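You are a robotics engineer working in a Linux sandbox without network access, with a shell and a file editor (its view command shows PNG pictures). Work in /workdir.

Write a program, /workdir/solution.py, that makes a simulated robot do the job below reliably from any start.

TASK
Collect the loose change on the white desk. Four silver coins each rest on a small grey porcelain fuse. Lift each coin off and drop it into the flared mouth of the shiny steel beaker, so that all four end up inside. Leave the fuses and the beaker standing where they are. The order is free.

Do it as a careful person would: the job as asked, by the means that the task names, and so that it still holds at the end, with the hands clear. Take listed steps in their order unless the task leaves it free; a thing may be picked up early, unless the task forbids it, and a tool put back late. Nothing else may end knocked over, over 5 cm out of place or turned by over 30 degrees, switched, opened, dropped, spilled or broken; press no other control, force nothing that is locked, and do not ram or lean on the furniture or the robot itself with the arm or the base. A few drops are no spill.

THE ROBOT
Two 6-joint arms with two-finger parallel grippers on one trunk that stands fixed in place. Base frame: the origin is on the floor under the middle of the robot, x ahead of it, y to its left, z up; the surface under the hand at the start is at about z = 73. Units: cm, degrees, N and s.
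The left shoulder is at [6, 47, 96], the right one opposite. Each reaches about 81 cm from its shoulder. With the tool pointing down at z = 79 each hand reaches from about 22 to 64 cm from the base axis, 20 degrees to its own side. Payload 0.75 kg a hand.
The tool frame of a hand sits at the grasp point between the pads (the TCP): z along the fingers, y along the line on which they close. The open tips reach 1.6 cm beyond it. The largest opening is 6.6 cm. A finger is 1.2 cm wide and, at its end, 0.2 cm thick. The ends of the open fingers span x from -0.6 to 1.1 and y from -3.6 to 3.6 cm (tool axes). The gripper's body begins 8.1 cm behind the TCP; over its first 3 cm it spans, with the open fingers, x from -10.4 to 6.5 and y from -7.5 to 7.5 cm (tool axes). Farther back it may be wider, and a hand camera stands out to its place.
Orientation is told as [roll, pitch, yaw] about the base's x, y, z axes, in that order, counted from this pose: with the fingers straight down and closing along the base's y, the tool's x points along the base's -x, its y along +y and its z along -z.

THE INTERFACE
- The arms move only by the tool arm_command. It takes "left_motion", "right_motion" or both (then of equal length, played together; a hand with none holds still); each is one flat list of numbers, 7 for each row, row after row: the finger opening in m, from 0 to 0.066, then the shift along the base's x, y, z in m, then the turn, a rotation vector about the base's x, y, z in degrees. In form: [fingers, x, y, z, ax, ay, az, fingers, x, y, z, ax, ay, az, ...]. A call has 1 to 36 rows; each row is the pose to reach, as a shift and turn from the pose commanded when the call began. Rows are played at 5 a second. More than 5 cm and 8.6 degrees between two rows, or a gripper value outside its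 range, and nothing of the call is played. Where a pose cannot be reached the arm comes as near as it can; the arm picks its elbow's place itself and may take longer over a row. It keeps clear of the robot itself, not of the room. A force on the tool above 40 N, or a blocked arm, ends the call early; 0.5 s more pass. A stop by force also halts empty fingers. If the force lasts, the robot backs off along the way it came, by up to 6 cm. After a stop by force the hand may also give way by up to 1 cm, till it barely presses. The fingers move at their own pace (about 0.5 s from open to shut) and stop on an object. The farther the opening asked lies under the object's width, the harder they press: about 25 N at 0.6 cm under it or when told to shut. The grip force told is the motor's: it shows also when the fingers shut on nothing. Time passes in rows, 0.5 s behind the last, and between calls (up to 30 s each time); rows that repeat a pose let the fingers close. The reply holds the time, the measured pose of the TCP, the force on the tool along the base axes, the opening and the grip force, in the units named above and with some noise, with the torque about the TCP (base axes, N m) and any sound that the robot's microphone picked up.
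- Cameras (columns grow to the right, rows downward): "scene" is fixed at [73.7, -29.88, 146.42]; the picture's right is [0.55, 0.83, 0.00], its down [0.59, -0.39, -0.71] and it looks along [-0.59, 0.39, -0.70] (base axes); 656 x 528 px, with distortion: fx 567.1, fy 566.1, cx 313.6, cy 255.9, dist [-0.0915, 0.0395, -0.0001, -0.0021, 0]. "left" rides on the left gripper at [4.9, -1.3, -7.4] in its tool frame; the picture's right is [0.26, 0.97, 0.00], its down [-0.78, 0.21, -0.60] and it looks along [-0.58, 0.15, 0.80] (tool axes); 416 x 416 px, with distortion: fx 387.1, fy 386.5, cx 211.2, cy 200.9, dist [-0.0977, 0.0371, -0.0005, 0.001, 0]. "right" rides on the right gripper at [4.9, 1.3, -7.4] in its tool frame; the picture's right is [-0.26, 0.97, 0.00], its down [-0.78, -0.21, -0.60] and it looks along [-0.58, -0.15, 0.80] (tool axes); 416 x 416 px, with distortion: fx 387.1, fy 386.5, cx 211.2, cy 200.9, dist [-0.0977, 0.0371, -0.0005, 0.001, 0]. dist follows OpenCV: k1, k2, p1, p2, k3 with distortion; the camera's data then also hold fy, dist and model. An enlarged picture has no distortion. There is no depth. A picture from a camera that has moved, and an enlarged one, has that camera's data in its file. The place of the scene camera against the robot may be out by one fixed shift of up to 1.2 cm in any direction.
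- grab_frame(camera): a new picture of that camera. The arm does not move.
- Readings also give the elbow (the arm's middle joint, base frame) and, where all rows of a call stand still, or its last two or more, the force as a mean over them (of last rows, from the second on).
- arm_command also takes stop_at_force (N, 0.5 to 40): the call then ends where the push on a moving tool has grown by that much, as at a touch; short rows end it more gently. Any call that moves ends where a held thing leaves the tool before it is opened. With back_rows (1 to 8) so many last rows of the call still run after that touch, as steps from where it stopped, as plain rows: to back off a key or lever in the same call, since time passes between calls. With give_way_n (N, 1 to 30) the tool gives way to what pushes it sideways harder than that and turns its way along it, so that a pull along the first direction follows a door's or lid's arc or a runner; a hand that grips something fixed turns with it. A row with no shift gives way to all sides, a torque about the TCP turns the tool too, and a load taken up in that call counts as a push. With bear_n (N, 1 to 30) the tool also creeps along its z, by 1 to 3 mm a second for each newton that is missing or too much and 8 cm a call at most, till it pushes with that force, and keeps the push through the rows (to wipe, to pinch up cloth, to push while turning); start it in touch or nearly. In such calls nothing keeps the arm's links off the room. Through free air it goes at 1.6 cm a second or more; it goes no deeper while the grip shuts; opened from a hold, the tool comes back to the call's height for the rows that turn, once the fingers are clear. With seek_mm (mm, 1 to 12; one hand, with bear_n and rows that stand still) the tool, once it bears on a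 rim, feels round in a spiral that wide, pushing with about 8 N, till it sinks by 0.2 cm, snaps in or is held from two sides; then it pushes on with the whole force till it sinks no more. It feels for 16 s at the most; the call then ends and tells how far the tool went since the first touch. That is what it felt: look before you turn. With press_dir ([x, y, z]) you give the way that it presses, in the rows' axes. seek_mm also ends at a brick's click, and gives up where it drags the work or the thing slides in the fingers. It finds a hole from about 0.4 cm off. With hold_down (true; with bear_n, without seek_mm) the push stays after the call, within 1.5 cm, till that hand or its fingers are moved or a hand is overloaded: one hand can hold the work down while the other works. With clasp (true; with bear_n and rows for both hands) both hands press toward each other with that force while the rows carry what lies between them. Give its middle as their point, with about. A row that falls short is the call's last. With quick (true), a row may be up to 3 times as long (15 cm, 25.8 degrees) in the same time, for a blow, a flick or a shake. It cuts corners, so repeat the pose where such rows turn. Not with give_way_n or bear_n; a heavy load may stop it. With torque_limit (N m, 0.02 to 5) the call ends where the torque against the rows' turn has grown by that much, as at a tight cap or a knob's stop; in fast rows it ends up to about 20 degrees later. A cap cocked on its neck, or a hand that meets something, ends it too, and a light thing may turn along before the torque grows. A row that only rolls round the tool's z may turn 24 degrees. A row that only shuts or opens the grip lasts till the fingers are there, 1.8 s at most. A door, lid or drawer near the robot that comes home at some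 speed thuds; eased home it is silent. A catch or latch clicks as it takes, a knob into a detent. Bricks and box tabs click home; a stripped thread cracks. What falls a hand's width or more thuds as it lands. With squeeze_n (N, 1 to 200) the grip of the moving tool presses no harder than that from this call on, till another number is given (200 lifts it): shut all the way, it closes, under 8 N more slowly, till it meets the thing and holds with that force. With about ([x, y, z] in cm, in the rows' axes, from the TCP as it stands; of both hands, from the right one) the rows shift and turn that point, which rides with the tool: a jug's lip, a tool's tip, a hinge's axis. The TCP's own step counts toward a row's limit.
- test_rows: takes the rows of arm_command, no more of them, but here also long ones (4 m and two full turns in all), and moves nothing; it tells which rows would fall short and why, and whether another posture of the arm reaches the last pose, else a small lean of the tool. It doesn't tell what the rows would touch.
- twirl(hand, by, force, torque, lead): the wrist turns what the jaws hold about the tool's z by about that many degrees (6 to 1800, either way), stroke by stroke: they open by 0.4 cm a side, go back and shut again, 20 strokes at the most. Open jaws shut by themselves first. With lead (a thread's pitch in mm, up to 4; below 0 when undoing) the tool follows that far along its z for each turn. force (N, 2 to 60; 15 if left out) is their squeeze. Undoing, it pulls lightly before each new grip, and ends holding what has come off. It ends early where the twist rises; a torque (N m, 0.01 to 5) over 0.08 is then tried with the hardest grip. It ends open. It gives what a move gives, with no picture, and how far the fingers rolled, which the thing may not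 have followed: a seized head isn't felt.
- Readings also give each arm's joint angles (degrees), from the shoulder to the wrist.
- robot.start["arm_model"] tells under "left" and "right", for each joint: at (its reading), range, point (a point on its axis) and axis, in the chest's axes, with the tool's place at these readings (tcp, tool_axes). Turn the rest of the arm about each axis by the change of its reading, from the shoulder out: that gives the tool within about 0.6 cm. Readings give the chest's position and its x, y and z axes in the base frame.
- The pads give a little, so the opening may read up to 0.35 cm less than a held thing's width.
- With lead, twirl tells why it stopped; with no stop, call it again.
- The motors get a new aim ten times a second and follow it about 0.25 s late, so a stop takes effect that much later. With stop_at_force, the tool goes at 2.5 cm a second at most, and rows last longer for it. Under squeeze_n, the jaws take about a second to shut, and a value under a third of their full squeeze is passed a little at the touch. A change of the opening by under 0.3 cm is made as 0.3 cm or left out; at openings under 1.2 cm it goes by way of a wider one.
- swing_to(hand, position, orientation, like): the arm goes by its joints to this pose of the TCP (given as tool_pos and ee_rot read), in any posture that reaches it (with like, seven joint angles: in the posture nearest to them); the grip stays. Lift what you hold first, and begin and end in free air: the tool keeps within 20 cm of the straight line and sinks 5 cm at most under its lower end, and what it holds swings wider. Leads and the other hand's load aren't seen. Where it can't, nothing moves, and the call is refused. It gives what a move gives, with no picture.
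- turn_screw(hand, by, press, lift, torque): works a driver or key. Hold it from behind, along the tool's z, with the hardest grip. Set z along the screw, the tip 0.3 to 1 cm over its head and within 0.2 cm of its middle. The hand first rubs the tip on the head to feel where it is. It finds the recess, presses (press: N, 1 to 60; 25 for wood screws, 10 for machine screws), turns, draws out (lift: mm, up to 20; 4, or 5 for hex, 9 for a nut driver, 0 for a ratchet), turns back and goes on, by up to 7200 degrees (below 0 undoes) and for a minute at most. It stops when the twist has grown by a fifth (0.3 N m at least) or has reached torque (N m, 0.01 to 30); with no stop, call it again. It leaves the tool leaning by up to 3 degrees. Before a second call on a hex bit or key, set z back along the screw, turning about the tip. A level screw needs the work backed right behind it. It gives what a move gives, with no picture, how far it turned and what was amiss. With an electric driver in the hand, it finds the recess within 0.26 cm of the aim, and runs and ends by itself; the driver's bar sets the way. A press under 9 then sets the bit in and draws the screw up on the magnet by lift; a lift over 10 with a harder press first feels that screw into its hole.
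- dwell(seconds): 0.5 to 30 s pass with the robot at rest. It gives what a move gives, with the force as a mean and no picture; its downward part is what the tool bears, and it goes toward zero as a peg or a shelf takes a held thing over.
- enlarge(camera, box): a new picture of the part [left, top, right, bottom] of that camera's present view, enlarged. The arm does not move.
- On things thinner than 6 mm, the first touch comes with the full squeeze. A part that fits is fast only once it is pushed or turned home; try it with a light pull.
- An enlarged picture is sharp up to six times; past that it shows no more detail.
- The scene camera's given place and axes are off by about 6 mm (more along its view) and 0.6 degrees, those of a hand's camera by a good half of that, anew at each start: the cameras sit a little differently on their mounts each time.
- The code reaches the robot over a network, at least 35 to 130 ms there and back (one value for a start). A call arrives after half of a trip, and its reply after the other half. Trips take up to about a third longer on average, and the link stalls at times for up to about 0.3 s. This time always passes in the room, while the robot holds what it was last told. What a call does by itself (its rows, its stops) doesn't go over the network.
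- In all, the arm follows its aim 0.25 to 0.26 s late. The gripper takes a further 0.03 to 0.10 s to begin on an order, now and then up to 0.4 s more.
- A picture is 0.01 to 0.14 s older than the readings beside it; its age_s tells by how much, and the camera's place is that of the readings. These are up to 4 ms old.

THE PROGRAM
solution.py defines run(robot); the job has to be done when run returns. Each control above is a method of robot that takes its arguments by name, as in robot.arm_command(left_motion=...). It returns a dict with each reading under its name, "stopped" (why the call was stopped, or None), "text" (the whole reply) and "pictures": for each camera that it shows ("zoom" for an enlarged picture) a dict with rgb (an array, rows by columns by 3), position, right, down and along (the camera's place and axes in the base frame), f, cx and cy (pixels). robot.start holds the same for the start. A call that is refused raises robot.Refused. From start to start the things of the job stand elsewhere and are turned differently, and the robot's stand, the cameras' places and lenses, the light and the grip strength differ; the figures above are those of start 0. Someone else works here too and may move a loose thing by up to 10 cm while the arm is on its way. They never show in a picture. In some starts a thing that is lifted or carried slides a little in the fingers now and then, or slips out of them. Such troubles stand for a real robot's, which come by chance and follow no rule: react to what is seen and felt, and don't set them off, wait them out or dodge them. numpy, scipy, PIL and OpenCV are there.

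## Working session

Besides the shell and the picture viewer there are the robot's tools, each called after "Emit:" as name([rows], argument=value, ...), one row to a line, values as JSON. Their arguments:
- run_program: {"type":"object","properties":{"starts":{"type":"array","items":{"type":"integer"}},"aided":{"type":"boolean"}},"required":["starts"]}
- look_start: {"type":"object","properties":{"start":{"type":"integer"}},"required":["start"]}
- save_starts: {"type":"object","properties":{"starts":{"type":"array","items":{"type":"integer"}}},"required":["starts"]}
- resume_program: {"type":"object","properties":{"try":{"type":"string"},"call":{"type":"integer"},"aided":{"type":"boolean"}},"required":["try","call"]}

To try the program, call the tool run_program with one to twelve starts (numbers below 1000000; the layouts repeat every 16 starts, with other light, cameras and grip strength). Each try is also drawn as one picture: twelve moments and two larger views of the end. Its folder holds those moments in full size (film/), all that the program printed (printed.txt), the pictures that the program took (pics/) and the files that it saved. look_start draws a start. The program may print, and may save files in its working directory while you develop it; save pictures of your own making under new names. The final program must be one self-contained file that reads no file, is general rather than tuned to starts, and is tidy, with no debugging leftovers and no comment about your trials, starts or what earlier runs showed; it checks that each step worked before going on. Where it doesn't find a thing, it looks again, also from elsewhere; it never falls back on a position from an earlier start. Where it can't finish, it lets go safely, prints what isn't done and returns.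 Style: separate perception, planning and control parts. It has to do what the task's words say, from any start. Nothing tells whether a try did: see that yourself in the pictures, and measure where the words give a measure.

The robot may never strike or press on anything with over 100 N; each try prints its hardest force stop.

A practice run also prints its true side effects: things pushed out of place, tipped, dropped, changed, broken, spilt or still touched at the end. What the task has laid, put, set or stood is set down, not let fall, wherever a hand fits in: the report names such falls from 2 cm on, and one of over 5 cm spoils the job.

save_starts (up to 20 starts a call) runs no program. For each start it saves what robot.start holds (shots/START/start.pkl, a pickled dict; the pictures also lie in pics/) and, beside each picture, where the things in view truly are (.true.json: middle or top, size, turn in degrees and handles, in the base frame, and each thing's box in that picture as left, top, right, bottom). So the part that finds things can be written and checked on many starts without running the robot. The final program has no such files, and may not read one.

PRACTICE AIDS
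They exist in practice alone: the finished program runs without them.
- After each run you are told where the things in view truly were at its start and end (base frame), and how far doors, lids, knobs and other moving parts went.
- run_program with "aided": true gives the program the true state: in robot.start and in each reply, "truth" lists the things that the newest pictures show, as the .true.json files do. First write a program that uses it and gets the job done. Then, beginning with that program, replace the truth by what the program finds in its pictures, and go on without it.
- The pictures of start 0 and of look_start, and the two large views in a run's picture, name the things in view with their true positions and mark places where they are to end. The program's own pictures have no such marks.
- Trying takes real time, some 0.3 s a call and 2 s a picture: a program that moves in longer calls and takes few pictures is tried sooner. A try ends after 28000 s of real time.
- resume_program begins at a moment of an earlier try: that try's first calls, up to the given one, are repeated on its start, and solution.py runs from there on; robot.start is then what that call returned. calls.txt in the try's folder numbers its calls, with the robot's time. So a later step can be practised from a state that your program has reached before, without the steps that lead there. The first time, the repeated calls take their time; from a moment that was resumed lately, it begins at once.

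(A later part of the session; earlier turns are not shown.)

View /workdir/runs/014_start10072/film.png

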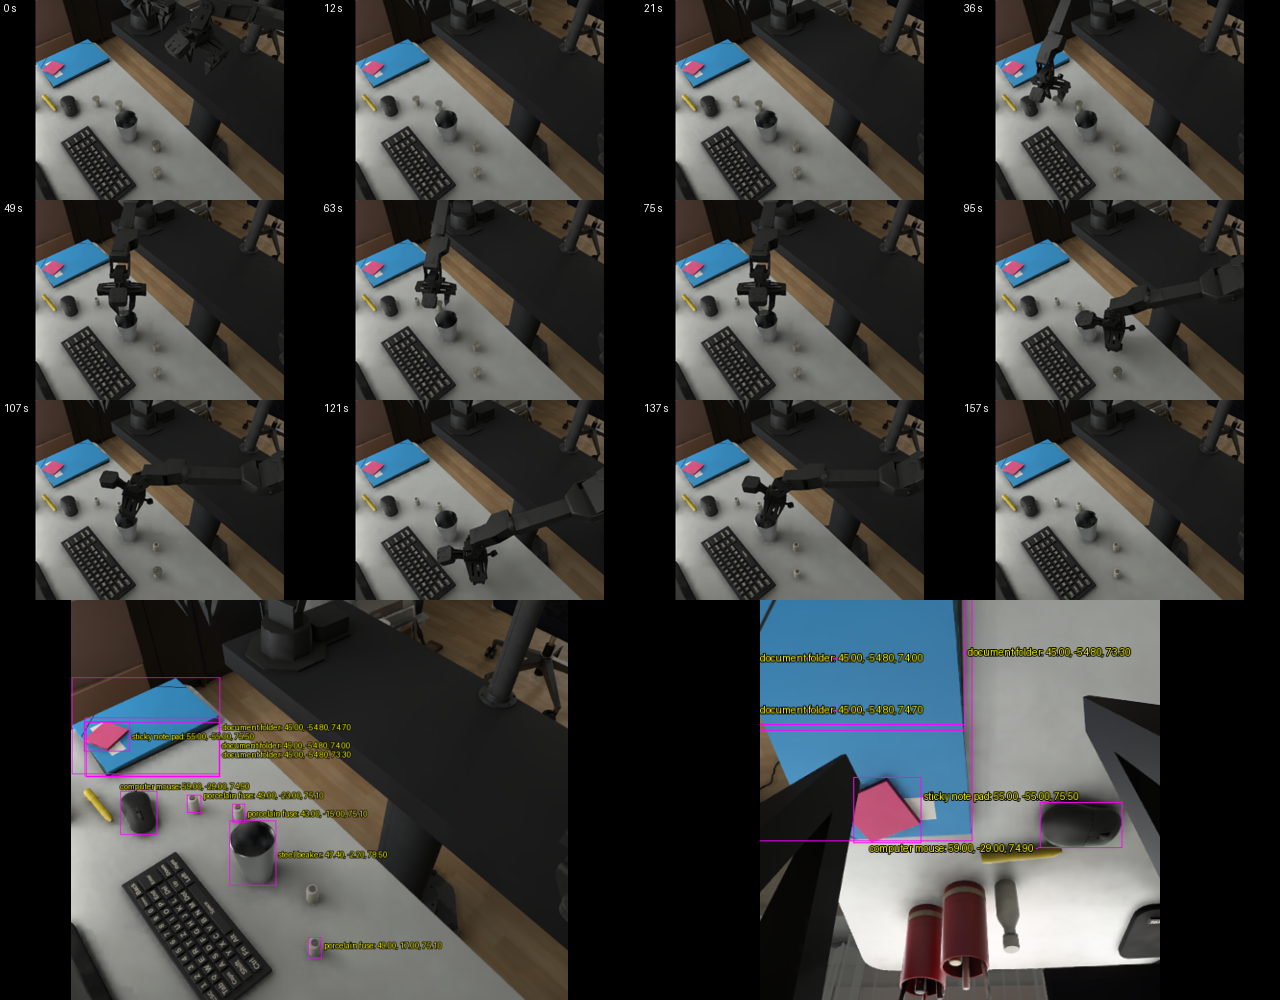

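View /workdir/runs/014_start8054/film.png

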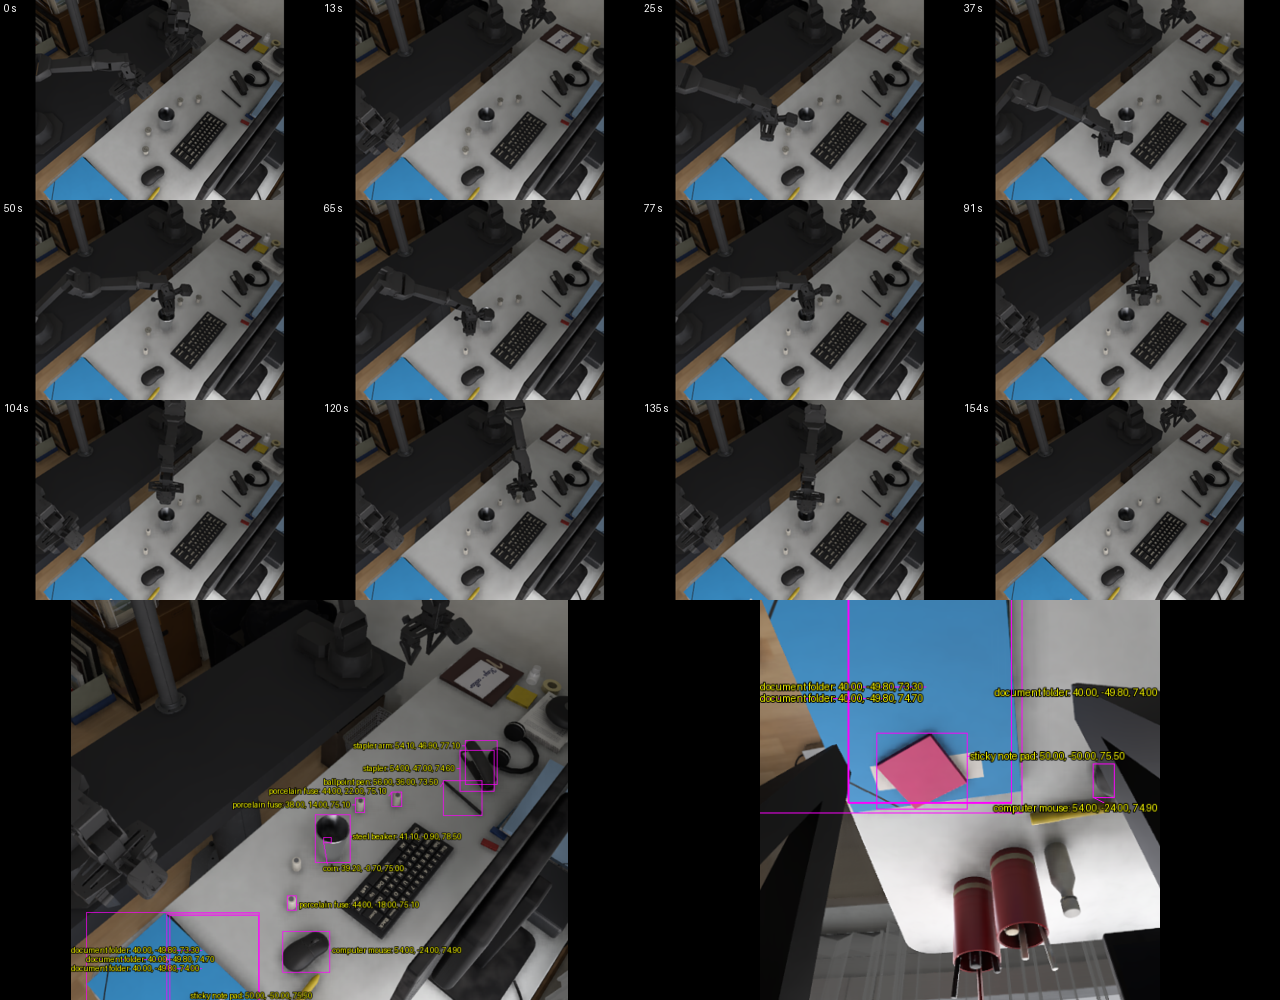

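```bash
cd /workdir && for d in runs/014_*; do echo "$d: $(cat $d/printed.txt | tr '\n' '|')"; done; ls runs/014_start10072 runs/014_start10072/pics | head -80
```

```text
runs/014_start10072: Done: the coins are in the beaker.|
runs/014_start11081: Done: the coins are in the beaker.|
runs/014_start12090: Done: the coins are in the beaker.|
runs/014_start13099: Done: the coins are in the beaker.|
runs/014_start2000: Done: the coins are in the beaker.|
runs/014_start3009: Done: the coins are in the beaker.|
runs/014_start4018: Done: the coins are in the beaker.|
runs/014_start5027: Done: the coins are in the beaker.|
runs/014_start6036: Done: the coins are in the beaker.|
runs/014_start7045: Done: the coins are in the beaker.|
runs/014_start8054: Done: the coins are in the beaker.|
runs/014_start9063: Done: the coins are in the beaker.|
runs/014_start10072:
calls.txt
film
film.png
pics
printed.txt
solution.py

runs/014_start10072/pics:
000_left.json
000_left.png
000_right.json
000_right.png
000_scene.json
000_scene.png
004_scene.json
004_scene.png
005_zoom.json
005_zoom.png
006_zoom.json
006_zoom.png
007_zoom.json
007_zoom.png
008_zoom.json
008_zoom.png
009_zoom.json
009_zoom.png
011_zoom.json
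011_zoom.png
012_zoom.json
012_zoom.png
013_zoom.json
013_zoom.png
014_zoom.json
014_zoom.png
016_zoom.json
016_zoom.png
017_zoom.json
017_zoom.png
018_scene.json
018_scene.png
020_right.json
020_right.png
023_right.json
023_right.png
024_scene.json
024_scene.png
027_right.json
027_right.png
030_right.json
030_right.png
032_right.json
032_right.png
038_right.json
038_right.png
042_right.json
042_right.png
047_right.json
047_right.png
048_scene.json
048_scene.png
051_right.json
051_right.png
054_right.json
054_right.png
056_right.json
056_right.png
062_right.json
062_right.png
066_right.json
066_right.png
072_left.json
072_left.png
073_scene.json
073_scene.png
076_left.json
076_left.png
079_left.json
079_left.png
081_left.json
```

Emit:
run_program(starts=[14108,15117,16126,17135,208012,314157,424238,555551,640008,700003,808082,900007])

```text
start 14108: the program ran to its end; ended at 167 s after 118 calls; force stops 0; side effects: none; picture: runs/015_start14108/film.png
truly, at the start (base frame, cm): coin middle [44.0, -13.0, 77.4], turned -90.0 degrees; steel beaker middle [38.3, 6.3, 78.5], turned 71.0 degrees; coin middle [38.0, -5.0, 77.4], turned -90.0 degrees; coin middle [38.0, 19.0, 77.4], turned -90.0 degrees; coin middle [44.0, 27.0, 77.4], turned -90.0 degrees; porcelain fuse middle [38.0, 19.0, 75.1], turned -90.0 degrees; porcelain fuse middle [44.0, 27.0, 75.1], turned -90.0 degrees; porcelain fuse middle [38.0, -5.0, 75.1], turned -90.0 degrees; porcelain fuse middle [44.0, -13.0, 75.1], turned -90.0 degrees; keyboard ctrl key middle [53.4, 22.8, 74.3], slid to -0.0 (shut 0.0, open 0.3); keyboard fn key middle [53.5, 19.9, 74.3], slid to -0.0 (shut 0.0, open 0.3); keyboard alt key middle [53.6, 17.0, 74.3], slid to -0.0 (shut 0.0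, open 0.3); keyboard shift key middle [55.5, 21.9, 74.3], slid to -0.0 (shut 0.0, open 0.3); keyboard y key middle [55.6, 18.5, 74.3], slid to -0.0 (shut 0.0, open 0.3); keyboard x key middle [55.7, 16.6, 74.3], slid to -0.0 (shut 0.0, open 0.3); keyboard c key middle [55.7, 14.7, 74.3], slid to -0.0 (shut 0.0, open 0.3)
truly, at the end (base frame, cm): coin middle [38.2, 6.2, 73.5], turned -73.0 degrees; steel beaker middle [38.3, 6.3, 78.5], turned 71.0 degrees; coin middle [38.5, 6.4, 73.7], turned -92.0 degrees; coin middle [39.1, 6.7, 73.9], turned -104.0 degrees; coin middle [38.1, 6.4, 74.2], turned -112.0 degrees; document folder middle [40.0, -44.8, 74.7], turned -88.0 degrees; document folder middle [40.0, -44.8, 74.0], turned -90.0 degrees; document folder middle [40.0, -44.8, 73.3], turned -91.0 degrees; sticky note pad middle [50.0, -45.0, 75.5], turned -65.0 degrees; porcelain fuse middle [44.0, 27.0, 75.1], turned -90.0 degrees; stapler arm middle [54.1, 51.9, 77.1], turned to -0.0 degrees (shut 0.0, open 9.0); porcelain fuse middle [38.0, 19.0, 75.1], turned -90.0 degrees; ballpoint pen middle [56.0, 41.0, 73.5], turned -10.0 degrees; stapler middle [54.0, 52.0, 74.6], turned -30.0 degrees; keyboard ctrl key middle [53.4, 22.8, 74.3], slid to -0.0 (shut 0.0, open 0.3); keyboard fn key middle [53.5, 19.9, 74.3], slid to -0.0 (shut 0.0, open 0.3)
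truly, parts that move: keyboard ctrl key slides from 0 (shut) to 3 (open) mm: -0 at the start, -0 to -0 on the way, -0 at the end; keyboard fn key slides from 0 (shut) to 3 (open) mm: -0 at the start, -0 to -0 on the way, -0 at the end; keyboard alt key slides from 0 (shut) to 3 (open) mm: -0 at the start, -0 to -0 on the way, -0 at the end; keyboard shift key slides from 0 (shut) to 3 (open) mm: -0 at the start, -0 to -0 on the way, -0 at the end; keyboard y key slides from 0 (shut) to 3 (open) mm: -0 at the start, -0 to -0 on the way, -0 at the end; keyboard x key slides from 0 (shut) to 3 (open) mm: -0 at the start, -0 to -0 on the way, -0 at the end; keyboard c key slides from 0 (shut) to 3 (open) mm: -0 at the start, -0 to -0 on the way, -0 at the end; stapler arm turns from 0 (shut) to 9 (open) degrees: -0 at the start, -0 to -0 on the way, -0 at the end
Done: the coins are in the beaker.

start 15117: the program ran to its end; ended at 165 s after 114 calls; force stops 0; side effects: none; picture: runs/015_start15117/film.png
truly, at the start (base frame, cm): coin middle [44.0, -18.0, 77.4], turned -90.0 degrees; steel beaker middle [32.0, 4.9, 78.5], turned -37.0 degrees; coin middle [38.0, -10.0, 77.4], turned -90.0 degrees; coin middle [38.0, 14.0, 77.4], turned -90.0 degrees; coin middle [44.0, 22.0, 77.4], turned -90.0 degrees; porcelain fuse middle [38.0, 14.0, 75.1], turned -90.0 degrees; porcelain fuse middle [44.0, 22.0, 75.1], turned -90.0 degrees; keyboard ctrl key middle [53.4, 17.8, 74.3], slid to -0.0 (shut 0.0, open 0.3); porcelain fuse middle [38.0, -10.0, 75.1], turned -90.0 degrees; keyboard fn key middle [53.5, 14.9, 74.3], slid to -0.0 (shut 0.0, open 0.3); keyboard alt key middle [53.6, 12.0, 74.3], slid to -0.0 (shut 0.0, open 0.3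); keyboard shift key middle [55.5, 16.9, 74.3], slid to -0.0 (shut 0.0, open 0.3); keyboard y key middle [55.6, 13.5, 74.3], slid to -0.0 (shut 0.0, open 0.3); keyboard x key middle [55.7, 11.6, 74.3], slid to -0.0 (shut 0.0, open 0.3); keyboard caps key middle [57.6, 17.5, 74.3], slid to -0.0 (shut 0.0, open 0.3); keyboard c key middle [55.7, 9.7, 74.3], slid to -0.0 (shut 0.0, open 0.3)
truly, at the end (base frame, cm): coin middle [32.6, 5.5, 73.5], turned -23.0 degrees; steel beaker middle [32.0, 4.9, 78.5], turned -37.0 degrees; coin middle [32.0, 5.2, 73.7], turned -71.0 degrees; coin middle [31.6, 4.6, 73.9], turned -47.0 degrees; coin middle [31.3, 5.0, 74.2], turned -107.0 degrees; document folder middle [40.0, -49.8, 74.7], turned -88.0 degrees; document folder middle [40.0, -49.8, 74.0], turned -90.0 degrees; document folder middle [40.0, -49.8, 73.3], turned -91.0 degrees; sticky note pad middle [50.0, -50.0, 75.5], turned -65.0 degrees; stapler arm middle [54.1, 46.9, 77.1], turned to -0.0 degrees (shut 0.0, open 9.0); porcelain fuse middle [44.0, 22.0, 75.1], turned -90.0 degrees; stapler middle [54.0, 47.0, 74.6], turned -30.0 degrees; ballpoint pen middle [56.0, 36.0, 73.5], turned -10.0 degrees; porcelain fuse middle [44.0, -18.0, 75.1], turned -90.0 degrees; computer mouse middle [54.0, -24.0, 74.9], turned -10.0 degrees; porcelain fuse middle [38.0, 14.0, 75.1], turned -90.0 degrees
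truly, parts that move: keyboard ctrl key slides from 0 (shut) to 3 (open) mm: -0 at the start, -0 to -0 on the way, -0 at the end; keyboard fn key slides from 0 (shut) to 3 (open) mm: -0 at the start, -0 to -0 on the way, -0 at the end; keyboard alt key slides from 0 (shut) to 3 (open) mm: -0 at the start, -0 to -0 on the way, -0 at the end; keyboard shift key slides from 0 (shut) to 3 (open) mm: -0 at the start, -0 to -0 on the way, -0 at the end; keyboard y key slides from 0 (shut) to 3 (open) mm: -0 at the start, -0 to -0 on the way, -0 at the end; keyboard x key slides from 0 (shut) to 3 (open) mm: -0 at the start, -0 to -0 on the way, -0 at the end; keyboard caps key slides from 0 (shut) to 3 (open) mm: -0 at the start, -0 to -0 on the way, -0 at the end; keyboard c key slides from 0 (shut) to 3 (open) mm: -0 at the start, -0 to -0 on the way, -0 at the end
Done: the coins are in the beaker.

start 16126: the program ran to its end; ended at 170 s after 124 calls; force stops 0; side effects: none; picture: runs/015_start16126/film.png
truly, at the start (base frame, cm): coin middle [49.0, -13.0, 77.4], turned -90.0 degrees; steel beaker middle [46.5, 2.3, 78.5], turned -96.0 degrees; coin middle [43.0, -5.0, 77.4], turned -90.0 degrees; coin middle [43.0, 19.0, 77.4], turned -90.0 degrees; coin middle [49.0, 27.0, 77.4], turned -90.0 degrees; porcelain fuse middle [49.0, 27.0, 75.1], turned -90.0 degrees; porcelain fuse middle [43.0, -5.0, 75.1], turned -90.0 degrees; porcelain fuse middle [43.0, 19.0, 75.1], turned -90.0 degrees; porcelain fuse middle [49.0, -13.0, 75.1], turned -90.0 degrees; keyboard ctrl key middle [58.3, 22.8, 74.3], slid to -0.0 (shut 0.0, open 0.3); keyboard fn key middle [58.4, 19.9, 74.3], slid to -0.0 (shut 0.0, open 0.3); keyboard shift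 key middle [60.5, 21.9, 74.3], slid to -0.0 (shut 0.0, open 0.3); ballpoint pen middle [61.0, 41.0, 73.5], turned -10.0 degrees; keyboard caps key middle [62.6, 22.5, 74.3], slid to -0.0 (shut 0.0, open 0.3); stapler arm middle [59.1, 51.9, 77.1], turned to -0.0 degrees (shut 0.0, open 9.0); keyboard alt key middle [58.6, 17.0, 74.3], slid to -0.0 (shut 0.0, open 0.3)
truly, at the end (base frame, cm): steel beaker middle [46.5, 2.3, 78.5], turned -96.0 degrees; coin middle [47.1, 2.0, 73.7], turned -104.0 degrees; coin middle [45.6, 2.2, 73.9], turned -99.0 degrees; coin middle [46.9, 1.7, 74.2], turned -115.0 degrees; document folder middle [45.0, -44.8, 74.7], turned -88.0 degrees; document folder middle [45.0, -44.8, 74.0], turned -89.0 degrees; document folder middle [45.0, -44.8, 73.3], turned -91.0 degrees; sticky note pad middle [55.0, -45.0, 75.5], turned -65.0 degrees; porcelain fuse middle [49.0, 27.0, 75.1], turned -90.0 degrees; porcelain fuse middle [43.0, 19.0, 75.1], turned -90.0 degrees; ballpoint pen middle [61.0, 41.0, 73.5], turned -10.0 degrees
truly, parts that move: keyboard ctrl key slides from 0 (shut) to 3 (open) mm: -0 at the start, -0 to -0 on the way, -0 at the end; keyboard fn key slides from 0 (shut) to 3 (open) mm: -0 at the start, -0 to -0 on the way, -0 at the end; keyboard shift key slides from 0 (shut) to 3 (open) mm: -0 at the start, -0 to -0 on the way, -0 at the end; keyboard caps key slides from 0 (shut) to 3 (open) mm: -0 at the start, -0 to -0 on the way, -0 at the end; stapler arm turns from 0 (shut) to 9 (open) degrees: -0 at the start, -0 to -0 on the way, -0 at the end; keyboard alt key slides from 0 (shut) to 3 (open) mm: -0 at the start, -0 to -0 on the way, -0 at the end; keyboard left key slides from 0 (shut) to 3 (open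) mm: -0 at the start, -0 to -0 on the way, -0 at the end; keyboard space key slides from 0 (shut) to 3 (open) mm: -0 at the start, -0 to -0 on the way, -0 at the end
Done: the coins are in the beaker.

start 17135: the program ran to its end; ended at 157 s after 115 calls; force stops 0; side effects: none; picture: runs/015_start17135/film.png
truly, at the start (base frame, cm): coin middle [44.0, -23.0, 77.4], turned -90.0 degrees; steel beaker middle [37.9, -0.9, 78.5], turned 163.0 degrees; coin middle [38.0, -15.0, 77.4], turned -90.0 degrees; coin middle [38.0, 9.0, 77.4], turned -90.0 degrees; coin middle [44.0, 17.0, 77.4], turned -90.0 degrees; porcelain fuse middle [38.0, -15.0, 75.1], turned -90.0 degrees; porcelain fuse middle [44.0, -23.0, 75.1], turned -90.0 degrees; porcelain fuse middle [38.0, 9.0, 75.1], turned -90.0 degrees; porcelain fuse middle [44.0, 17.0, 75.1], turned -90.0 degrees; computer mouse middle [54.0, -29.0, 74.9], turned -10.0 degrees; keyboard right key middle [54.2, -12.6, 74.3], slid to -0.0 (shut 0.0, open 0.3); keyboard ctrl key middle [53.3, 12.8, 74.3], slid to -0.0 (shut 0.0, open 0.3); keyboard fn key middle [53.4, 9.9, 74.3], slid to -0.0 (shut 0.0, open 0.3); keyboard left key middle [54.1, -8.8, 74.3], slid to -0.0 (shut 0.0, open 0.3); keyboard down key middle [56.3, -12.5, 74.3], slid to -0.0 (shut 0.0, open 0.3); keyboard alt key middle [53.6, 7.0, 74.3], slid to -0.0 (shut 0.0, open 0.3)
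truly, at the end (base frame, cm): coin middle [37.2, -1.3, 73.5], turned -67.0 degrees; steel beaker middle [37.9, -0.9, 78.5], turned 163.0 degrees; coin middle [38.3, -1.6, 73.7], turned -81.0 degrees; coin middle [38.5, -1.0, 73.9], turned -49.0 degrees; coin middle [38.0, -1.2, 74.2], turned -106.0 degrees; document folder middle [40.0, -54.8, 74.7], turned -88.0 degrees; document folder middle [40.0, -54.8, 74.0], turned -89.0 degrees; document folder middle [40.0, -54.8, 73.3], turned -91.0 degrees; sticky note pad middle [50.0, -55.0, 75.5], turned -65.0 degrees; porcelain fuse middle [44.0, -23.0, 75.1], turned -90.0 degrees; computer mouse middle [54.0, -29.0, 74.9], turned -10.0 degrees; porcelain fuse middle [44.0, 17.0, 75.1], turned -90.0 degrees; porcelain fuse middle [38.0, -15.0, 75.1], turned -90.0 degrees; highlighter middle [60.0, -36.5, 73.9], turned -85.0 degrees; lid middle [68.0, -38.5, 83.3], turned -90.0 degrees; pencil middle [69.9, -42.8, 81.9], turned 94.0 degrees
truly, parts that move: keyboard right key slides from 0 (shut) to 3 (open) mm: -0 at the start, -0 to -0 on the way, -0 at the end; keyboard ctrl key slides from 0 (shut) to 3 (open) mm: -0 at the start, -0 to -0 on the way, -0 at the end; keyboard fn key slides from 0 (shut) to 3 (open) mm: -0 at the start, -0 to -0 on the way, -0 at the end; keyboard left key slides from 0 (shut) to 3 (open) mm: -0 at the start, -0 to -0 on the way, -0 at the end; keyboard down key slides from 0 (shut) to 3 (open) mm: -0 at the start, -0 to -0 on the way, -0 at the end; keyboard alt key slides from 0 (shut) to 3 (open) mm: -0 at the start, -0 to -0 on the way, -0 at the end; keyboard shift key slides from 0 (shut) to 3 (open) mm: -0 at the start, -0 to -0 on the way, -0 at the end; stapler arm turns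 from 0 (shut) to 9 (open) degrees: -0 at the start, -0 to -0 on the way, -0 at the end
Done: the coins are in the beaker.

start 208012: the program ran to its end; ended at 167 s after 110 calls; force stops 0; side effects: none; picture: runs/015_start208012/film.png
truly, at the start (base frame, cm): coin middle [44.0, -13.0, 77.4], turned -90.0 degrees; steel beaker middle [38.3, 6.3, 78.5], turned 71.0 degrees; coin middle [38.0, -5.0, 77.4], turned -90.0 degrees; coin middle [38.0, 19.0, 77.4], turned -90.0 degrees; coin middle [44.0, 27.0, 77.4], turned -90.0 degrees; porcelain fuse middle [38.0, 19.0, 75.1], turned -90.0 degrees; porcelain fuse middle [44.0, 27.0, 75.1], turned -90.0 degrees; porcelain fuse middle [38.0, -5.0, 75.1], turned -90.0 degrees; porcelain fuse middle [44.0, -13.0, 75.1], turned -90.0 degrees; keyboard fn key middle [53.4, 19.9, 74.3], slid to -0.0 (shut 0.0, open 0.3); keyboard alt key middle [53.6, 17.0, 74.3], slid to -0.0 (shut 0.0, open 0.3); keyboard ctrl key middle [53.3, 22.8, 74.3], slid to -0.0 (shut 0.0, open 0.3); keyboard y key middle [55.6, 18.6, 74.3], slid to -0.0 (shut 0.0, open 0.3); keyboard shift key middle [55.5, 21.9, 74.3], slid to -0.0 (shut 0.0, open 0.3); keyboard x key middle [55.7, 16.6, 74.3], slid to -0.0 (shut 0.0, open 0.3); keyboard c key middle [55.7, 14.7, 74.3], slid to -0.0 (shut 0.0, open 0.3)
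truly, at the end (base frame, cm): coin middle [38.7, 6.9, 73.5], turned -74.0 degrees; steel beaker middle [38.3, 6.3, 78.5], turned 71.0 degrees; coin middle [38.4, 6.2, 73.7], turned -86.0 degrees; coin middle [38.2, 6.2, 73.9], turned -103.0 degrees; coin middle [37.6, 6.9, 74.2], turned -117.0 degrees; document folder middle [40.0, -44.8, 74.7], turned -88.0 degrees; document folder middle [40.0, -44.8, 74.0], turned -89.0 degrees; document folder middle [40.0, -44.8, 73.3], turned -91.0 degrees; sticky note pad middle [50.0, -45.0, 75.5], turned -65.0 degrees; porcelain fuse middle [44.0, 27.0, 75.1], turned -90.0 degrees; porcelain fuse middle [38.0, 19.0, 75.1], turned -90.0 degrees; ballpoint pen middle [56.0, 41.0, 73.5], turned -10.0 degrees; keyboard ctrl key middle [53.3, 22.8, 74.3], slid to -0.0 (shut 0.0, open 0.3); keyboard fn key middle [53.4, 19.9, 74.3], slid to -0.0 (shut 0.0, open 0.3); keyboard shift key middle [55.5, 21.9, 74.3], slid to -0.0 (shut 0.0, open 0.3); porcelain fuse middle [44.0, -13.0, 75.1], turned -90.0 degrees
truly, parts that move: keyboard fn key slides from 0 (shut) to 3 (open) mm: -0 at the start, -0 to -0 on the way, -0 at the end; keyboard alt key slides from 0 (shut) to 3 (open) mm: -0 at the start, -0 to -0 on the way, -0 at the end; keyboard ctrl key slides from 0 (shut) to 3 (open) mm: -0 at the start, -0 to -0 on the way, -0 at the end; keyboard y key slides from 0 (shut) to 3 (open) mm: -0 at the start, -0 to -0 on the way, -0 at the end; keyboard shift key slides from 0 (shut) to 3 (open) mm: -0 at the start, -0 to -0 on the way, -0 at the end; keyboard x key slides from 0 (shut) to 3 (open) mm: -0 at the start, -0 to -0 on the way, -0 at the end; keyboard c key slides from 0 (shut) to 3 (open) mm: -0 at the start,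 -0 to -0 on the way, -0 at the end; stapler arm turns from 0 (shut) to 9 (open) degrees: -0 at the start, -0 to -0 on the way, -0 at the end
Done: the coins are in the beaker.

start 314157: the program ran to its end; ended at 157 s after 112 calls; force stops 0; side effects: none; picture: runs/015_start314157/film.png
truly, at the start (base frame, cm): coin middle [44.0, -18.0, 77.4], turned -90.0 degrees; steel beaker middle [32.0, 4.9, 78.5], turned -37.0 degrees; coin middle [38.0, -10.0, 77.4], turned -90.0 degrees; coin middle [38.0, 14.0, 77.4], turned -90.0 degrees; coin middle [44.0, 22.0, 77.4], turned -90.0 degrees; porcelain fuse middle [38.0, 14.0, 75.1], turned -90.0 degrees; porcelain fuse middle [44.0, 22.0, 75.1], turned -90.0 degrees; porcelain fuse middle [38.0, -10.0, 75.1], turned -90.0 degrees; keyboard ctrl key middle [53.4, 17.8, 74.3], slid to -0.0 (shut 0.0, open 0.3); keyboard fn key middle [53.5, 14.9, 74.3], slid to -0.0 (shut 0.0, open 0.3); keyboard alt key middle [53.6, 12.0, 74.3], slid to -0.0 (shut 0.0, open 0.3); keyboard shift key middle [55.5, 16.9, 74.3], slid to -0.0 (shut 0.0, open 0.3); keyboard y key middle [55.6, 13.5, 74.3], slid to -0.0 (shut 0.0, open 0.3); keyboard caps key middle [57.6, 17.5, 74.3], slid to -0.0 (shut 0.0, open 0.3); keyboard x key middle [55.7, 11.6, 74.3], slid to -0.0 (shut 0.0, open 0.3); keyboard a key middle [57.7, 14.6, 74.3], slid to -0.0 (shut 0.0, open 0.3)
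truly, at the end (base frame, cm): coin middle [31.5, 4.2, 73.5], turned 43.0 degrees; steel beaker middle [31.9, 4.9, 78.5], turned -37.0 degrees; coin middle [31.1, 5.1, 73.7], turned -45.0 degrees; coin middle [31.7, 5.0, 73.9], turned -53.0 degrees; coin middle [32.8, 4.6, 74.2], turned -115.0 degrees; document folder middle [40.0, -49.8, 74.7], turned -88.0 degrees; document folder middle [40.0, -49.8, 74.0], turned -90.0 degrees; document folder middle [40.0, -49.8, 73.3], turned -91.0 degrees; sticky note pad middle [50.0, -50.0, 75.5], turned -65.0 degrees; stapler arm middle [54.1, 46.9, 77.1], turned to -0.0 degrees (shut 0.0, open 9.0); porcelain fuse middle [44.0, 22.0, 75.1], turned -90.0 degrees; stapler middle [54.0, 47.0, 74.6], turned -30.0 degrees; ballpoint pen middle [56.0, 36.0, 73.5], turned -10.0 degrees; porcelain fuse middle [44.0, -18.0, 75.1], turned -90.0 degrees; porcelain fuse middle [38.0, 14.0, 75.1], turned -90.0 degrees; computer mouse middle [54.0, -24.0, 74.9], turned -10.0 degrees
truly, parts that move: keyboard ctrl key slides from 0 (shut) to 3 (open) mm: -0 at the start, -0 to -0 on the way, -0 at the end; keyboard fn key slides from 0 (shut) to 3 (open) mm: -0 at the start, -0 to -0 on the way, -0 at the end; keyboard alt key slides from 0 (shut) to 3 (open) mm: -0 at the start, -0 to -0 on the way, -0 at the end; keyboard shift key slides from 0 (shut) to 3 (open) mm: -0 at the start, -0 to -0 on the way, -0 at the end; keyboard y key slides from 0 (shut) to 3 (open) mm: -0 at the start, -0 to -0 on the way, -0 at the end; keyboard caps key slides from 0 (shut) to 3 (open) mm: -0 at the start, -0 to -0 on the way, -0 at the end; keyboard x key slides from 0 (shut) to 3 (open) mm: -0 at the start, -0 to -0 on the way, -0 at the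 end; keyboard a key slides from 0 (shut) to 3 (open) mm: -0 at the start, -0 to -0 on the way, -0 at the end
Done: the coins are in the beaker.

start 424238: the program ran to its end; ended at 149 s after 104 calls; force stops 0; side effects: none; picture: runs/015_start424238/film.png
truly, at the start (base frame, cm): coin middle [49.0, -13.0, 77.4], turned -90.0 degrees; steel beaker middle [46.5, 2.3, 78.5], turned -96.0 degrees; coin middle [43.0, -5.0, 77.4], turned -90.0 degrees; coin middle [43.0, 19.0, 77.4], turned -90.0 degrees; coin middle [49.0, 27.0, 77.4], turned -90.0 degrees; porcelain fuse middle [43.0, -5.0, 75.1], turned -90.0 degrees; porcelain fuse middle [49.0, -13.0, 75.1], turned -90.0 degrees; porcelain fuse middle [43.0, 19.0, 75.1], turned -90.0 degrees; computer mouse middle [59.0, -19.0, 74.9], turned -10.0 degrees; keyboard right key middle [59.2, -2.6, 74.3], slid to -0.0 (shut 0.0, open 0.3); keyboard left key middle [59.1, 1.2, 74.3], slid to -0.0 (shut 0.0, open 0.3); keyboard down key middle [61.3, -2.5, 74.3], slid to -0.0 (shut 0.0, open 0.3); porcelain fuse middle [49.0, 27.0, 75.1], turned -90.0 degrees; keyboard up key middle [61.2, 1.3, 74.3], slid to -0.0 (shut 0.0, open 0.3); keyboard dot key middle [61.1, 4.6, 74.3], slid to -0.0 (shut 0.0, open 0.3); enter key middle [64.5, -2.4, 74.3], slid to -0.0 (shut 0.0, open 0.3)
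truly, at the end (base frame, cm): coin middle [47.2, 2.8, 73.5], turned -79.0 degrees; steel beaker middle [46.5, 2.3, 78.5], turned -96.0 degrees; coin middle [45.8, 0.7, 74.7], turned 40.0 degrees; coin middle [47.1, 2.7, 73.9], turned 84.0 degrees; coin middle [46.2, 3.1, 73.7], turned -116.0 degrees; document folder middle [45.0, -44.8, 74.7], turned -88.0 degrees; document folder middle [45.0, -44.8, 74.0], turned -89.0 degrees; document folder middle [45.0, -44.8, 73.3], turned -91.0 degrees; sticky note pad middle [55.0, -45.0, 75.5], turned -65.0 degrees; porcelain fuse middle [49.0, 27.0, 75.1], turned -90.0 degrees; porcelain fuse middle [43.0, 19.0, 75.1], turned -90.0 degrees; ballpoint pen middle [61.0, 41.0, 73.5], turned -10.0 degrees; keyboard ctrl key middle [58.3, 22.8, 74.3], slid to -0.0 (shut 0.0, open 0.3)
truly, parts that move: keyboard right key slides from 0 (shut) to 3 (open) mm: -0 at the start, -0 to -0 on the way, -0 at the end; keyboard left key slides from 0 (shut) to 3 (open) mm: -0 at the start, -0 to -0 on the way, -0 at the end; keyboard down key slides from 0 (shut) to 3 (open) mm: -0 at the start, -0 to -0 on the way, -0 at the end; keyboard up key slides from 0 (shut) to 3 (open) mm: -0 at the start, -0 to -0 on the way, -0 at the end; keyboard dot key slides from 0 (shut) to 3 (open) mm: -0 at the start, -0 to -0 on the way, -0 at the end; enter key slides from 0 (shut) to 3 (open) mm: -0 at the start, -0 to -0 on the way, -0 at the end; stapler arm turns from 0 (shut) to 9 (open) degrees: -0 at the start, -0 to -0 on the way, -0 at the end; keyboard ctrl key slides from 0 (shut) to 3 (open) mm: -0 at the start, -0 to -0 on the way, -0 at the end
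Done: the coins are in the beaker.

start 555551: the program ran to its end; ended at 156 s after 115 calls; force stops 0; side effects: none; picture: runs/015_start555551/film.png
truly, at the start (base frame, cm): coin middle [44.0, -23.0, 77.4], turned -90.0 degrees; steel beaker middle [37.9, -0.9, 78.5], turned 163.0 degrees; coin middle [38.0, -15.0, 77.4], turned -90.0 degrees; coin middle [38.0, 9.0, 77.4], turned -90.0 degrees; coin middle [44.0, 17.0, 77.4], turned -90.0 degrees; porcelain fuse middle [44.0, -23.0, 75.1], turned -90.0 degrees; porcelain fuse middle [38.0, -15.0, 75.1], turned -90.0 degrees; computer mouse middle [54.0, -29.0, 74.9], turned -10.0 degrees; porcelain fuse middle [38.0, 9.0, 75.1], turned -90.0 degrees; keyboard right key middle [54.2, -12.6, 74.3], slid to -0.0 (shut 0.0, open 0.3); keyboard down key middle [56.3, -12.6, 74.3], slid to -0.0 (shut 0.0, open 0.3); keyboard left key middle [54.1, -8.8, 74.3], slid to -0.0 (shut 0.0, open 0.3); keyboard up key middle [56.2, -8.7, 74.3], slid to -0.0 (shut 0.0, open 0.3); enter key middle [59.5, -12.4, 74.3], slid to -0.0 (shut 0.0, open 0.3); porcelain fuse middle [44.0, 17.0, 75.1], turned -90.0 degrees; lid middle [68.0, -38.5, 83.3], turned -90.0 degrees
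truly, at the end (base frame, cm): coin middle [37.8, -1.8, 73.5], turned -82.0 degrees; steel beaker middle [37.9, -1.0, 78.5], turned 163.0 degrees; coin middle [38.0, -1.5, 73.7], turned -81.0 degrees; coin middle [37.7, -0.5, 73.9], turned -177.0 degrees; coin middle [37.6, -1.5, 74.2], turned 92.0 degrees; document folder middle [40.0, -54.8, 74.7], turned -88.0 degrees; document folder middle [40.0, -54.8, 74.0], turned -90.0 degrees; document folder middle [40.0, -54.8, 73.3], turned -91.0 degrees; sticky note pad middle [50.0, -55.0, 75.5], turned -65.0 degrees; porcelain fuse middle [44.0, -23.0, 75.1], turned -90.0 degrees; computer mouse middle [54.0, -29.0, 74.9], turned -10.0 degrees; porcelain fuse middle [38.0, -15.0, 75.1], turned -90.0 degrees; porcelain fuse middle [44.0, 17.0, 75.1], turned -90.0 degrees; highlighter middle [60.0, -36.5, 73.9], turned -85.0 degrees; lid middle [68.0, -38.5, 83.3], turned -90.0 degrees; pencil middle [69.9, -42.8, 81.9], turned 94.0 degrees
truly, parts that move: keyboard right key slides from 0 (shut) to 3 (open) mm: -0 at the start, -0 to -0 on the way, -0 at the end; keyboard down key slides from 0 (shut) to 3 (open) mm: -0 at the start, -0 to -0 on the way, -0 at the end; keyboard left key slides from 0 (shut) to 3 (open) mm: -0 at the start, -0 to -0 on the way, -0 at the end; keyboard up key slides from 0 (shut) to 3 (open) mm: -0 at the start, -0 to -0 on the way, -0 at the end; enter key slides from 0 (shut) to 3 (open) mm: -0 at the start, -0 to -0 on the way, -0 at the end; stapler arm turns from 0 (shut) to 9 (open) degrees: -0 at the start, -0 to -0 on the way, -0 at the end; keyboard space key slides from 0 (shut) to 3 (open) mm: -0 at the start, -0 to -0 on the way, -0 at the end; keyboard m key slides from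 0 (shut) to 3 (open) mm: -0 at the start, -0 to -0 on the way, -0 at the end
Done: the coins are in the beaker.

start 640008: the program ran to its end; ended at 157 s after 109 calls; force stops 0; side effects: none; picture: runs/015_start640008/film.png
truly, at the start (base frame, cm): coin middle [49.0, -23.0, 77.4], turned -90.0 degrees; steel beaker middle [47.4, -2.2, 78.5], turned 89.0 degrees; coin middle [43.0, -15.0, 77.4], turned -90.0 degrees; coin middle [43.0, 9.0, 77.4], turned -90.0 degrees; coin middle [49.0, 17.0, 77.4], turned -90.0 degrees; porcelain fuse middle [43.0, -15.0, 75.1], turned -90.0 degrees; porcelain fuse middle [43.0, 9.0, 75.1], turned -90.0 degrees; porcelain fuse middle [49.0, -23.0, 75.1], turned -90.0 degrees; porcelain fuse middle [49.0, 17.0, 75.1], turned -90.0 degrees; keyboard right key middle [59.2, -12.6, 74.3], slid to -0.0 (shut 0.0, open 0.3); computer mouse middle [59.0, -29.0, 74.9], turned -10.0 degrees; keyboard left key middle [59.1, -8.8, 74.3], slid to -0.0 (shut 0.0, open 0.3); keyboard down key middle [61.3, -12.5, 74.3], slid to -0.0 (shut 0.0, open 0.3); keyboard ctrl key middle [58.3, 12.8, 74.3], slid to -0.0 (shut 0.0, open 0.3); keyboard up key middle [61.2, -8.7, 74.3], slid to -0.0 (shut 0.0, open 0.3); keyboard fn key middle [58.4, 9.9, 74.3], slid to -0.0 (shut 0.0, open 0.3)
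truly, at the end (base frame, cm): steel beaker middle [47.4, -2.2, 78.5], turned 89.0 degrees; coin middle [47.3, -1.3, 74.1], turned -103.0 degrees; document folder middle [45.0, -54.8, 74.7], turned -88.0 degrees; document folder middle [45.0, -54.8, 74.0], turned -89.0 degrees; document folder middle [45.0, -54.8, 73.3], turned -91.0 degrees; stapler arm middle [59.1, 41.9, 77.1], turned to -0.0 degrees (shut 0.0, open 9.0); sticky note pad middle [55.0, -55.0, 75.5], turned -65.0 degrees; porcelain fuse middle [49.0, -23.0, 75.1], turned -90.0 degrees; stapler middle [59.0, 42.0, 74.6], turned -30.0 degrees; porcelain fuse middle [43.0, -15.0, 75.1], turned -90.0 degrees; porcelain fuse middle [49.0, 17.0, 75.1], turned -90.0 degrees; computer mouse middle [59.0, -29.0, 74.9], turned -10.0 degrees; ballpoint pen middle [61.0, 31.0, 73.5], turned -10.0 degrees; headset middle [64.9, 54.8, 75.9], turned -82.0 degrees; thick envelope middle [40.0, 76.5, 74.4], turned -93.0 degrees
truly, parts that move: keyboard right key slides from 0 (shut) to 3 (open) mm: -0 at the start, -0 to -0 on the way, -0 at the end; keyboard left key slides from 0 (shut) to 3 (open) mm: -0 at the start, -0 to -0 on the way, -0 at the end; keyboard down key slides from 0 (shut) to 3 (open) mm: -0 at the start, -0 to -0 on the way, -0 at the end; keyboard ctrl key slides from 0 (shut) to 3 (open) mm: -0 at the start, -0 to -0 on the way, -0 at the end; keyboard up key slides from 0 (shut) to 3 (open) mm: -0 at the start, -0 to -0 on the way, -0 at the end; keyboard fn key slides from 0 (shut) to 3 (open) mm: -0 at the start, -0 to -0 on the way, -0 at the end; keyboard alt key slides from 0 (shut) to 3 (open) mm: -0 at the start, -0 to -0 on the way, -0 at the end; keyboard shift key slides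 from 0 (shut) to 3 (open) mm: -0 at the start, -0 to -0 on the way, -0 at the end
Done: the coins are in the beaker.

start 700003: the program ran to its end; ended at 164 s after 117 calls; force stops 0; side effects: none; picture: runs/015_start700003/film.png
truly, at the start (base frame, cm): coin middle [44.0, -18.0, 77.4], turned -90.0 degrees; steel beaker middle [33.1, -0.6, 78.5], turned -43.0 degrees; coin middle [38.0, -10.0, 77.4], turned -90.0 degrees; coin middle [38.0, 14.0, 77.4], turned -90.0 degrees; coin middle [44.0, 22.0, 77.4], turned -90.0 degrees; porcelain fuse middle [38.0, 14.0, 75.1], turned -90.0 degrees; porcelain fuse middle [38.0, -10.0, 75.1], turned -90.0 degrees; porcelain fuse middle [44.0, 22.0, 75.1], turned -90.0 degrees; porcelain fuse middle [44.0, -18.0, 75.1], turned -90.0 degrees; keyboard ctrl key middle [53.3, 17.8, 74.3], slid to -0.0 (shut 0.0, open 0.3); keyboard fn key middle [53.4, 14.9, 74.3], slid to -0.0 (shut 0.0, open 0.3); keyboard alt key middle [53.6, 12.0, 74.3], slid to -0.0 (shut 0.0, open 0.3); keyboard shift key middle [55.5, 16.9, 74.3], slid to -0.0 (shut 0.0, open 0.3); keyboard y key middle [55.6, 13.6, 74.3], slid to -0.0 (shut 0.0, open 0.3); keyboard x key middle [55.7, 11.6, 74.3], slid to -0.0 (shut 0.0, open 0.3); keyboard caps key middle [57.6, 17.5, 74.3], slid to -0.0 (shut 0.0, open 0.3)
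truly, at the end (base frame, cm): coin middle [32.7, 0.1, 73.5], turned -58.0 degrees; steel beaker middle [33.1, -0.6, 78.5], turned -43.0 degrees; coin middle [32.9, -0.9, 73.7], turned -120.0 degrees; coin middle [33.3, -0.3, 73.9], turned -103.0 degrees; coin middle [33.4, -1.1, 74.2], turned -117.0 degrees; document folder middle [40.0, -49.8, 74.7], turned -88.0 degrees; document folder middle [40.0, -49.8, 74.0], turned -89.0 degrees; document folder middle [40.0, -49.8, 73.3], turned -91.0 degrees; sticky note pad middle [50.0, -50.0, 75.5], turned -65.0 degrees; stapler arm middle [54.1, 46.9, 77.1], turned to -0.0 degrees (shut 0.0, open 9.0); porcelain fuse middle [44.0, 22.0, 75.1], turned -90.0 degrees; stapler middle [54.0, 47.0, 74.6], turned -30.0 degrees; ballpoint pen middle [56.0, 36.0, 73.5], turned -10.0 degrees; porcelain fuse middle [44.0, -18.0, 75.1], turned -90.0 degrees; porcelain fuse middle [38.0, 14.0, 75.1], turned -90.0 degrees; computer mouse middle [54.0, -24.0, 74.9], turned -10.0 degrees
truly, parts that move: keyboard ctrl key slides from 0 (shut) to 3 (open) mm: -0 at the start, -0 to -0 on the way, -0 at the end; keyboard fn key slides from 0 (shut) to 3 (open) mm: -0 at the start, -0 to -0 on the way, -0 at the end; keyboard alt key slides from 0 (shut) to 3 (open) mm: -0 at the start, -0 to -0 on the way, -0 at the end; keyboard shift key slides from 0 (shut) to 3 (open) mm: -0 at the start, -0 to -0 on the way, -0 at the end; keyboard y key slides from 0 (shut) to 3 (open) mm: -0 at the start, -0 to -0 on the way, -0 at the end; keyboard x key slides from 0 (shut) to 3 (open) mm: -0 at the start, -0 to -0 on the way, -0 at the end; keyboard caps key slides from 0 (shut) to 3 (open) mm: -0 at the start, -0 to -0 on the way, -0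 at the end; stapler arm turns from 0 (shut) to 9 (open) degrees: -0 at the start, -0 to -0 on the way, -0 at the end
Done: the coins are in the beaker.

start 808082: the program ran to its end; ended at 156 s after 108 calls; force stops 0; side effects: none; picture: runs/015_start808082/film.png
truly, at the start (base frame, cm): coin middle [44.0, -18.0, 77.4], turned -90.0 degrees; steel beaker middle [34.3, 6.0, 78.5], turned -1.0 degrees; coin middle [38.0, -10.0, 77.4], turned -90.0 degrees; coin middle [38.0, 14.0, 77.4], turned -90.0 degrees; coin middle [44.0, 22.0, 77.4], turned -90.0 degrees; porcelain fuse middle [38.0, -10.0, 75.1], turned -90.0 degrees; porcelain fuse middle [38.0, 14.0, 75.1], turned -90.0 degrees; porcelain fuse middle [44.0, -18.0, 75.1], turned -90.0 degrees; porcelain fuse middle [44.0, 22.0, 75.1], turned -90.0 degrees; keyboard right key middle [54.2, -7.6, 74.3], slid to -0.0 (shut 0.0, open 0.3); keyboard left key middle [54.1, -3.8, 74.3], slid to -0.0 (shut 0.0, open 0.3); keyboard down key middle [56.3, -7.5, 74.3], slid to -0.0 (shut 0.0, open 0.3); keyboard alt key middle [53.6, 12.0, 74.3], slid to -0.0 (shut 0.0, open 0.3); keyboard fn key middle [53.4, 14.9, 74.3], slid to -0.0 (shut 0.0, open 0.3); keyboard up key middle [56.2, -3.7, 74.3], slid to -0.0 (shut 0.0, open 0.3); keyboard ctrl key middle [53.3, 17.8, 74.3], slid to -0.0 (shut 0.0, open 0.3)
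truly, at the end (base frame, cm): coin middle [34.0, 5.3, 73.5], turned -66.0 degrees; steel beaker middle [34.3, 6.0, 78.5], turned -1.0 degrees; coin middle [34.1, 6.8, 73.7], turned 44.0 degrees; coin middle [34.2, 6.0, 73.9], turned -40.0 degrees; coin middle [34.3, 6.2, 74.2], turned -110.0 degrees; document folder middle [40.0, -49.8, 74.7], turned -88.0 degrees; document folder middle [40.0, -49.8, 74.0], turned -89.0 degrees; document folder middle [40.0, -49.8, 73.3], turned -91.0 degrees; sticky note pad middle [50.0, -50.0, 75.5], turned -65.0 degrees; stapler arm middle [54.1, 46.9, 77.1], turned to -0.0 degrees (shut 0.0, open 9.0); porcelain fuse middle [44.0, 22.0, 75.1], turned -90.0 degrees; stapler middle [54.0, 47.0, 74.6], turned -30.0 degrees; ballpoint pen middle [56.0, 36.0, 73.5], turned -10.0 degrees; porcelain fuse middle [44.0, -18.0, 75.1], turned -90.0 degrees; porcelain fuse middle [38.0, 14.0, 75.1], turned -90.0 degrees; computer mouse middle [54.0, -24.0, 74.9], turned -10.0 degrees
truly, parts that move: keyboard right key slides from 0 (shut) to 3 (open) mm: -0 at the start, -0 to -0 on the way, -0 at the end; keyboard left key slides from 0 (shut) to 3 (open) mm: -0 at the start, -0 to -0 on the way, -0 at the end; keyboard down key slides from 0 (shut) to 3 (open) mm: -0 at the start, -0 to -0 on the way, -0 at the end; keyboard alt key slides from 0 (shut) to 3 (open) mm: -0 at the start, -0 to -0 on the way, -0 at the end; keyboard fn key slides from 0 (shut) to 3 (open) mm: -0 at the start, -0 to -0 on the way, -0 at the end; keyboard up key slides from 0 (shut) to 3 (open) mm: -0 at the start, -0 to -0 on the way, -0 at the end; keyboard ctrl key slides from 0 (shut) to 3 (open) mm: -0 at the start, -0 to -0 on the way, -0 at the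 end; stapler arm turns from 0 (shut) to 9 (open) degrees: -0 at the start, -0 to -0 on the way, -0 at the end
Done: the coins are in the beaker.

start 900007: the program ran to its end; ended at 147 s after 117 calls; force stops 0; side effects: none; picture: runs/015_start900007/film.png
truly, at the start (base frame, cm): coin middle [39.0, -13.0, 77.4], turned -90.0 degrees; steel beaker middle [40.8, 6.7, 78.5], turned 96.0 degrees; coin middle [33.0, -5.0, 77.4], turned -90.0 degrees; coin middle [33.0, 19.0, 77.4], turned -90.0 degrees; coin middle [39.0, 27.0, 77.4], turned -90.0 degrees; porcelain fuse middle [33.0, -5.0, 75.1], turned -90.0 degrees; porcelain fuse middle [39.0, 27.0, 75.1], turned -90.0 degrees; porcelain fuse middle [39.0, -13.0, 75.1], turned -90.0 degrees; keyboard ctrl key middle [48.4, 22.8, 74.3], slid to -0.0 (shut 0.0, open 0.3); keyboard shift key middle [50.5, 21.9, 74.3], slid to -0.0 (shut 0.0, open 0.3); porcelain fuse middle [33.0, 19.0, 75.1], turned -90.0 degrees; keyboard fn key middle [48.5, 19.9, 74.3], slid to -0.0 (shut 0.0, open 0.3); keyboard caps key middle [52.6, 22.5, 74.3], slid to -0.0 (shut 0.0, open 0.3); ballpoint pen middle [51.0, 41.0, 73.5], turned -10.0 degrees; keyboard tab key middle [54.7, 23.0, 74.3], slid to -0.0 (shut 0.0, open 0.3); keyboard y key middle [50.6, 18.6, 74.3], slid to -0.0 (shut 0.0, open 0.3)
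truly, at the end (base frame, cm): coin middle [40.9, 6.3, 73.5], turned -77.0 degrees; steel beaker middle [40.8, 6.7, 78.5], turned 96.0 degrees; coin middle [41.3, 7.0, 73.7], turned 16.0 degrees; coin middle [40.0, 6.6, 73.9], turned -93.0 degrees; coin middle [40.9, 7.3, 74.2], turned -100.0 degrees; document folder middle [35.0, -44.8, 74.7], turned -88.0 degrees; document folder middle [35.0, -44.8, 74.0], turned -90.0 degrees; document folder middle [35.0, -44.8, 73.3], turned -91.0 degrees; sticky note pad middle [45.0, -45.0, 75.5], turned -65.0 degrees; stapler arm middle [49.1, 51.9, 77.1], turned to -0.0 degrees (shut 0.0, open 9.0); porcelain fuse middle [39.0, 27.0, 75.1], turned -90.0 degrees; ballpoint pen middle [51.0, 41.0, 73.5], turned -10.0 degrees; stapler middle [49.0, 52.0, 74.6], turned -30.0 degrees; porcelain fuse middle [33.0, 19.0, 75.1], turned -90.0 degrees; keyboard ctrl key middle [48.4, 22.8, 74.3], slid to -0.0 (shut 0.0, open 0.3); keyboard shift key middle [50.5, 21.9, 74.3], slid to -0.0 (shut 0.0, open 0.3)
truly, parts that move: keyboard ctrl key slides from 0 (shut) to 3 (open) mm: -0 at the start, -0 to -0 on the way, -0 at the end; keyboard shift key slides from 0 (shut) to 3 (open) mm: -0 at the start, -0 to -0 on the way, -0 at the end; keyboard fn key slides from 0 (shut) to 3 (open) mm: -0 at the start, -0 to -0 on the way, -0 at the end; keyboard caps key slides from 0 (shut) to 3 (open) mm: -0 at the start, -0 to -0 on the way, -0 at the end; keyboard tab key slides from 0 (shut) to 3 (open) mm: -0 at the start, -0 to -0 on the way, -0 at the end; keyboard y key slides from 0 (shut) to 3 (open) mm: -0 at the start, -0 to -0 on the way, -0 at the end; stapler arm turns from 0 (shut) to 9 (open) degrees: -0 at the start,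 -0 to -0 on the way, -0 at the end; keyboard space key slides from 0 (shut) to 3 (open) mm: -0 at the start, -0 to -0 on the way, -0 at the end
Done: the coins are in the beaker.
```

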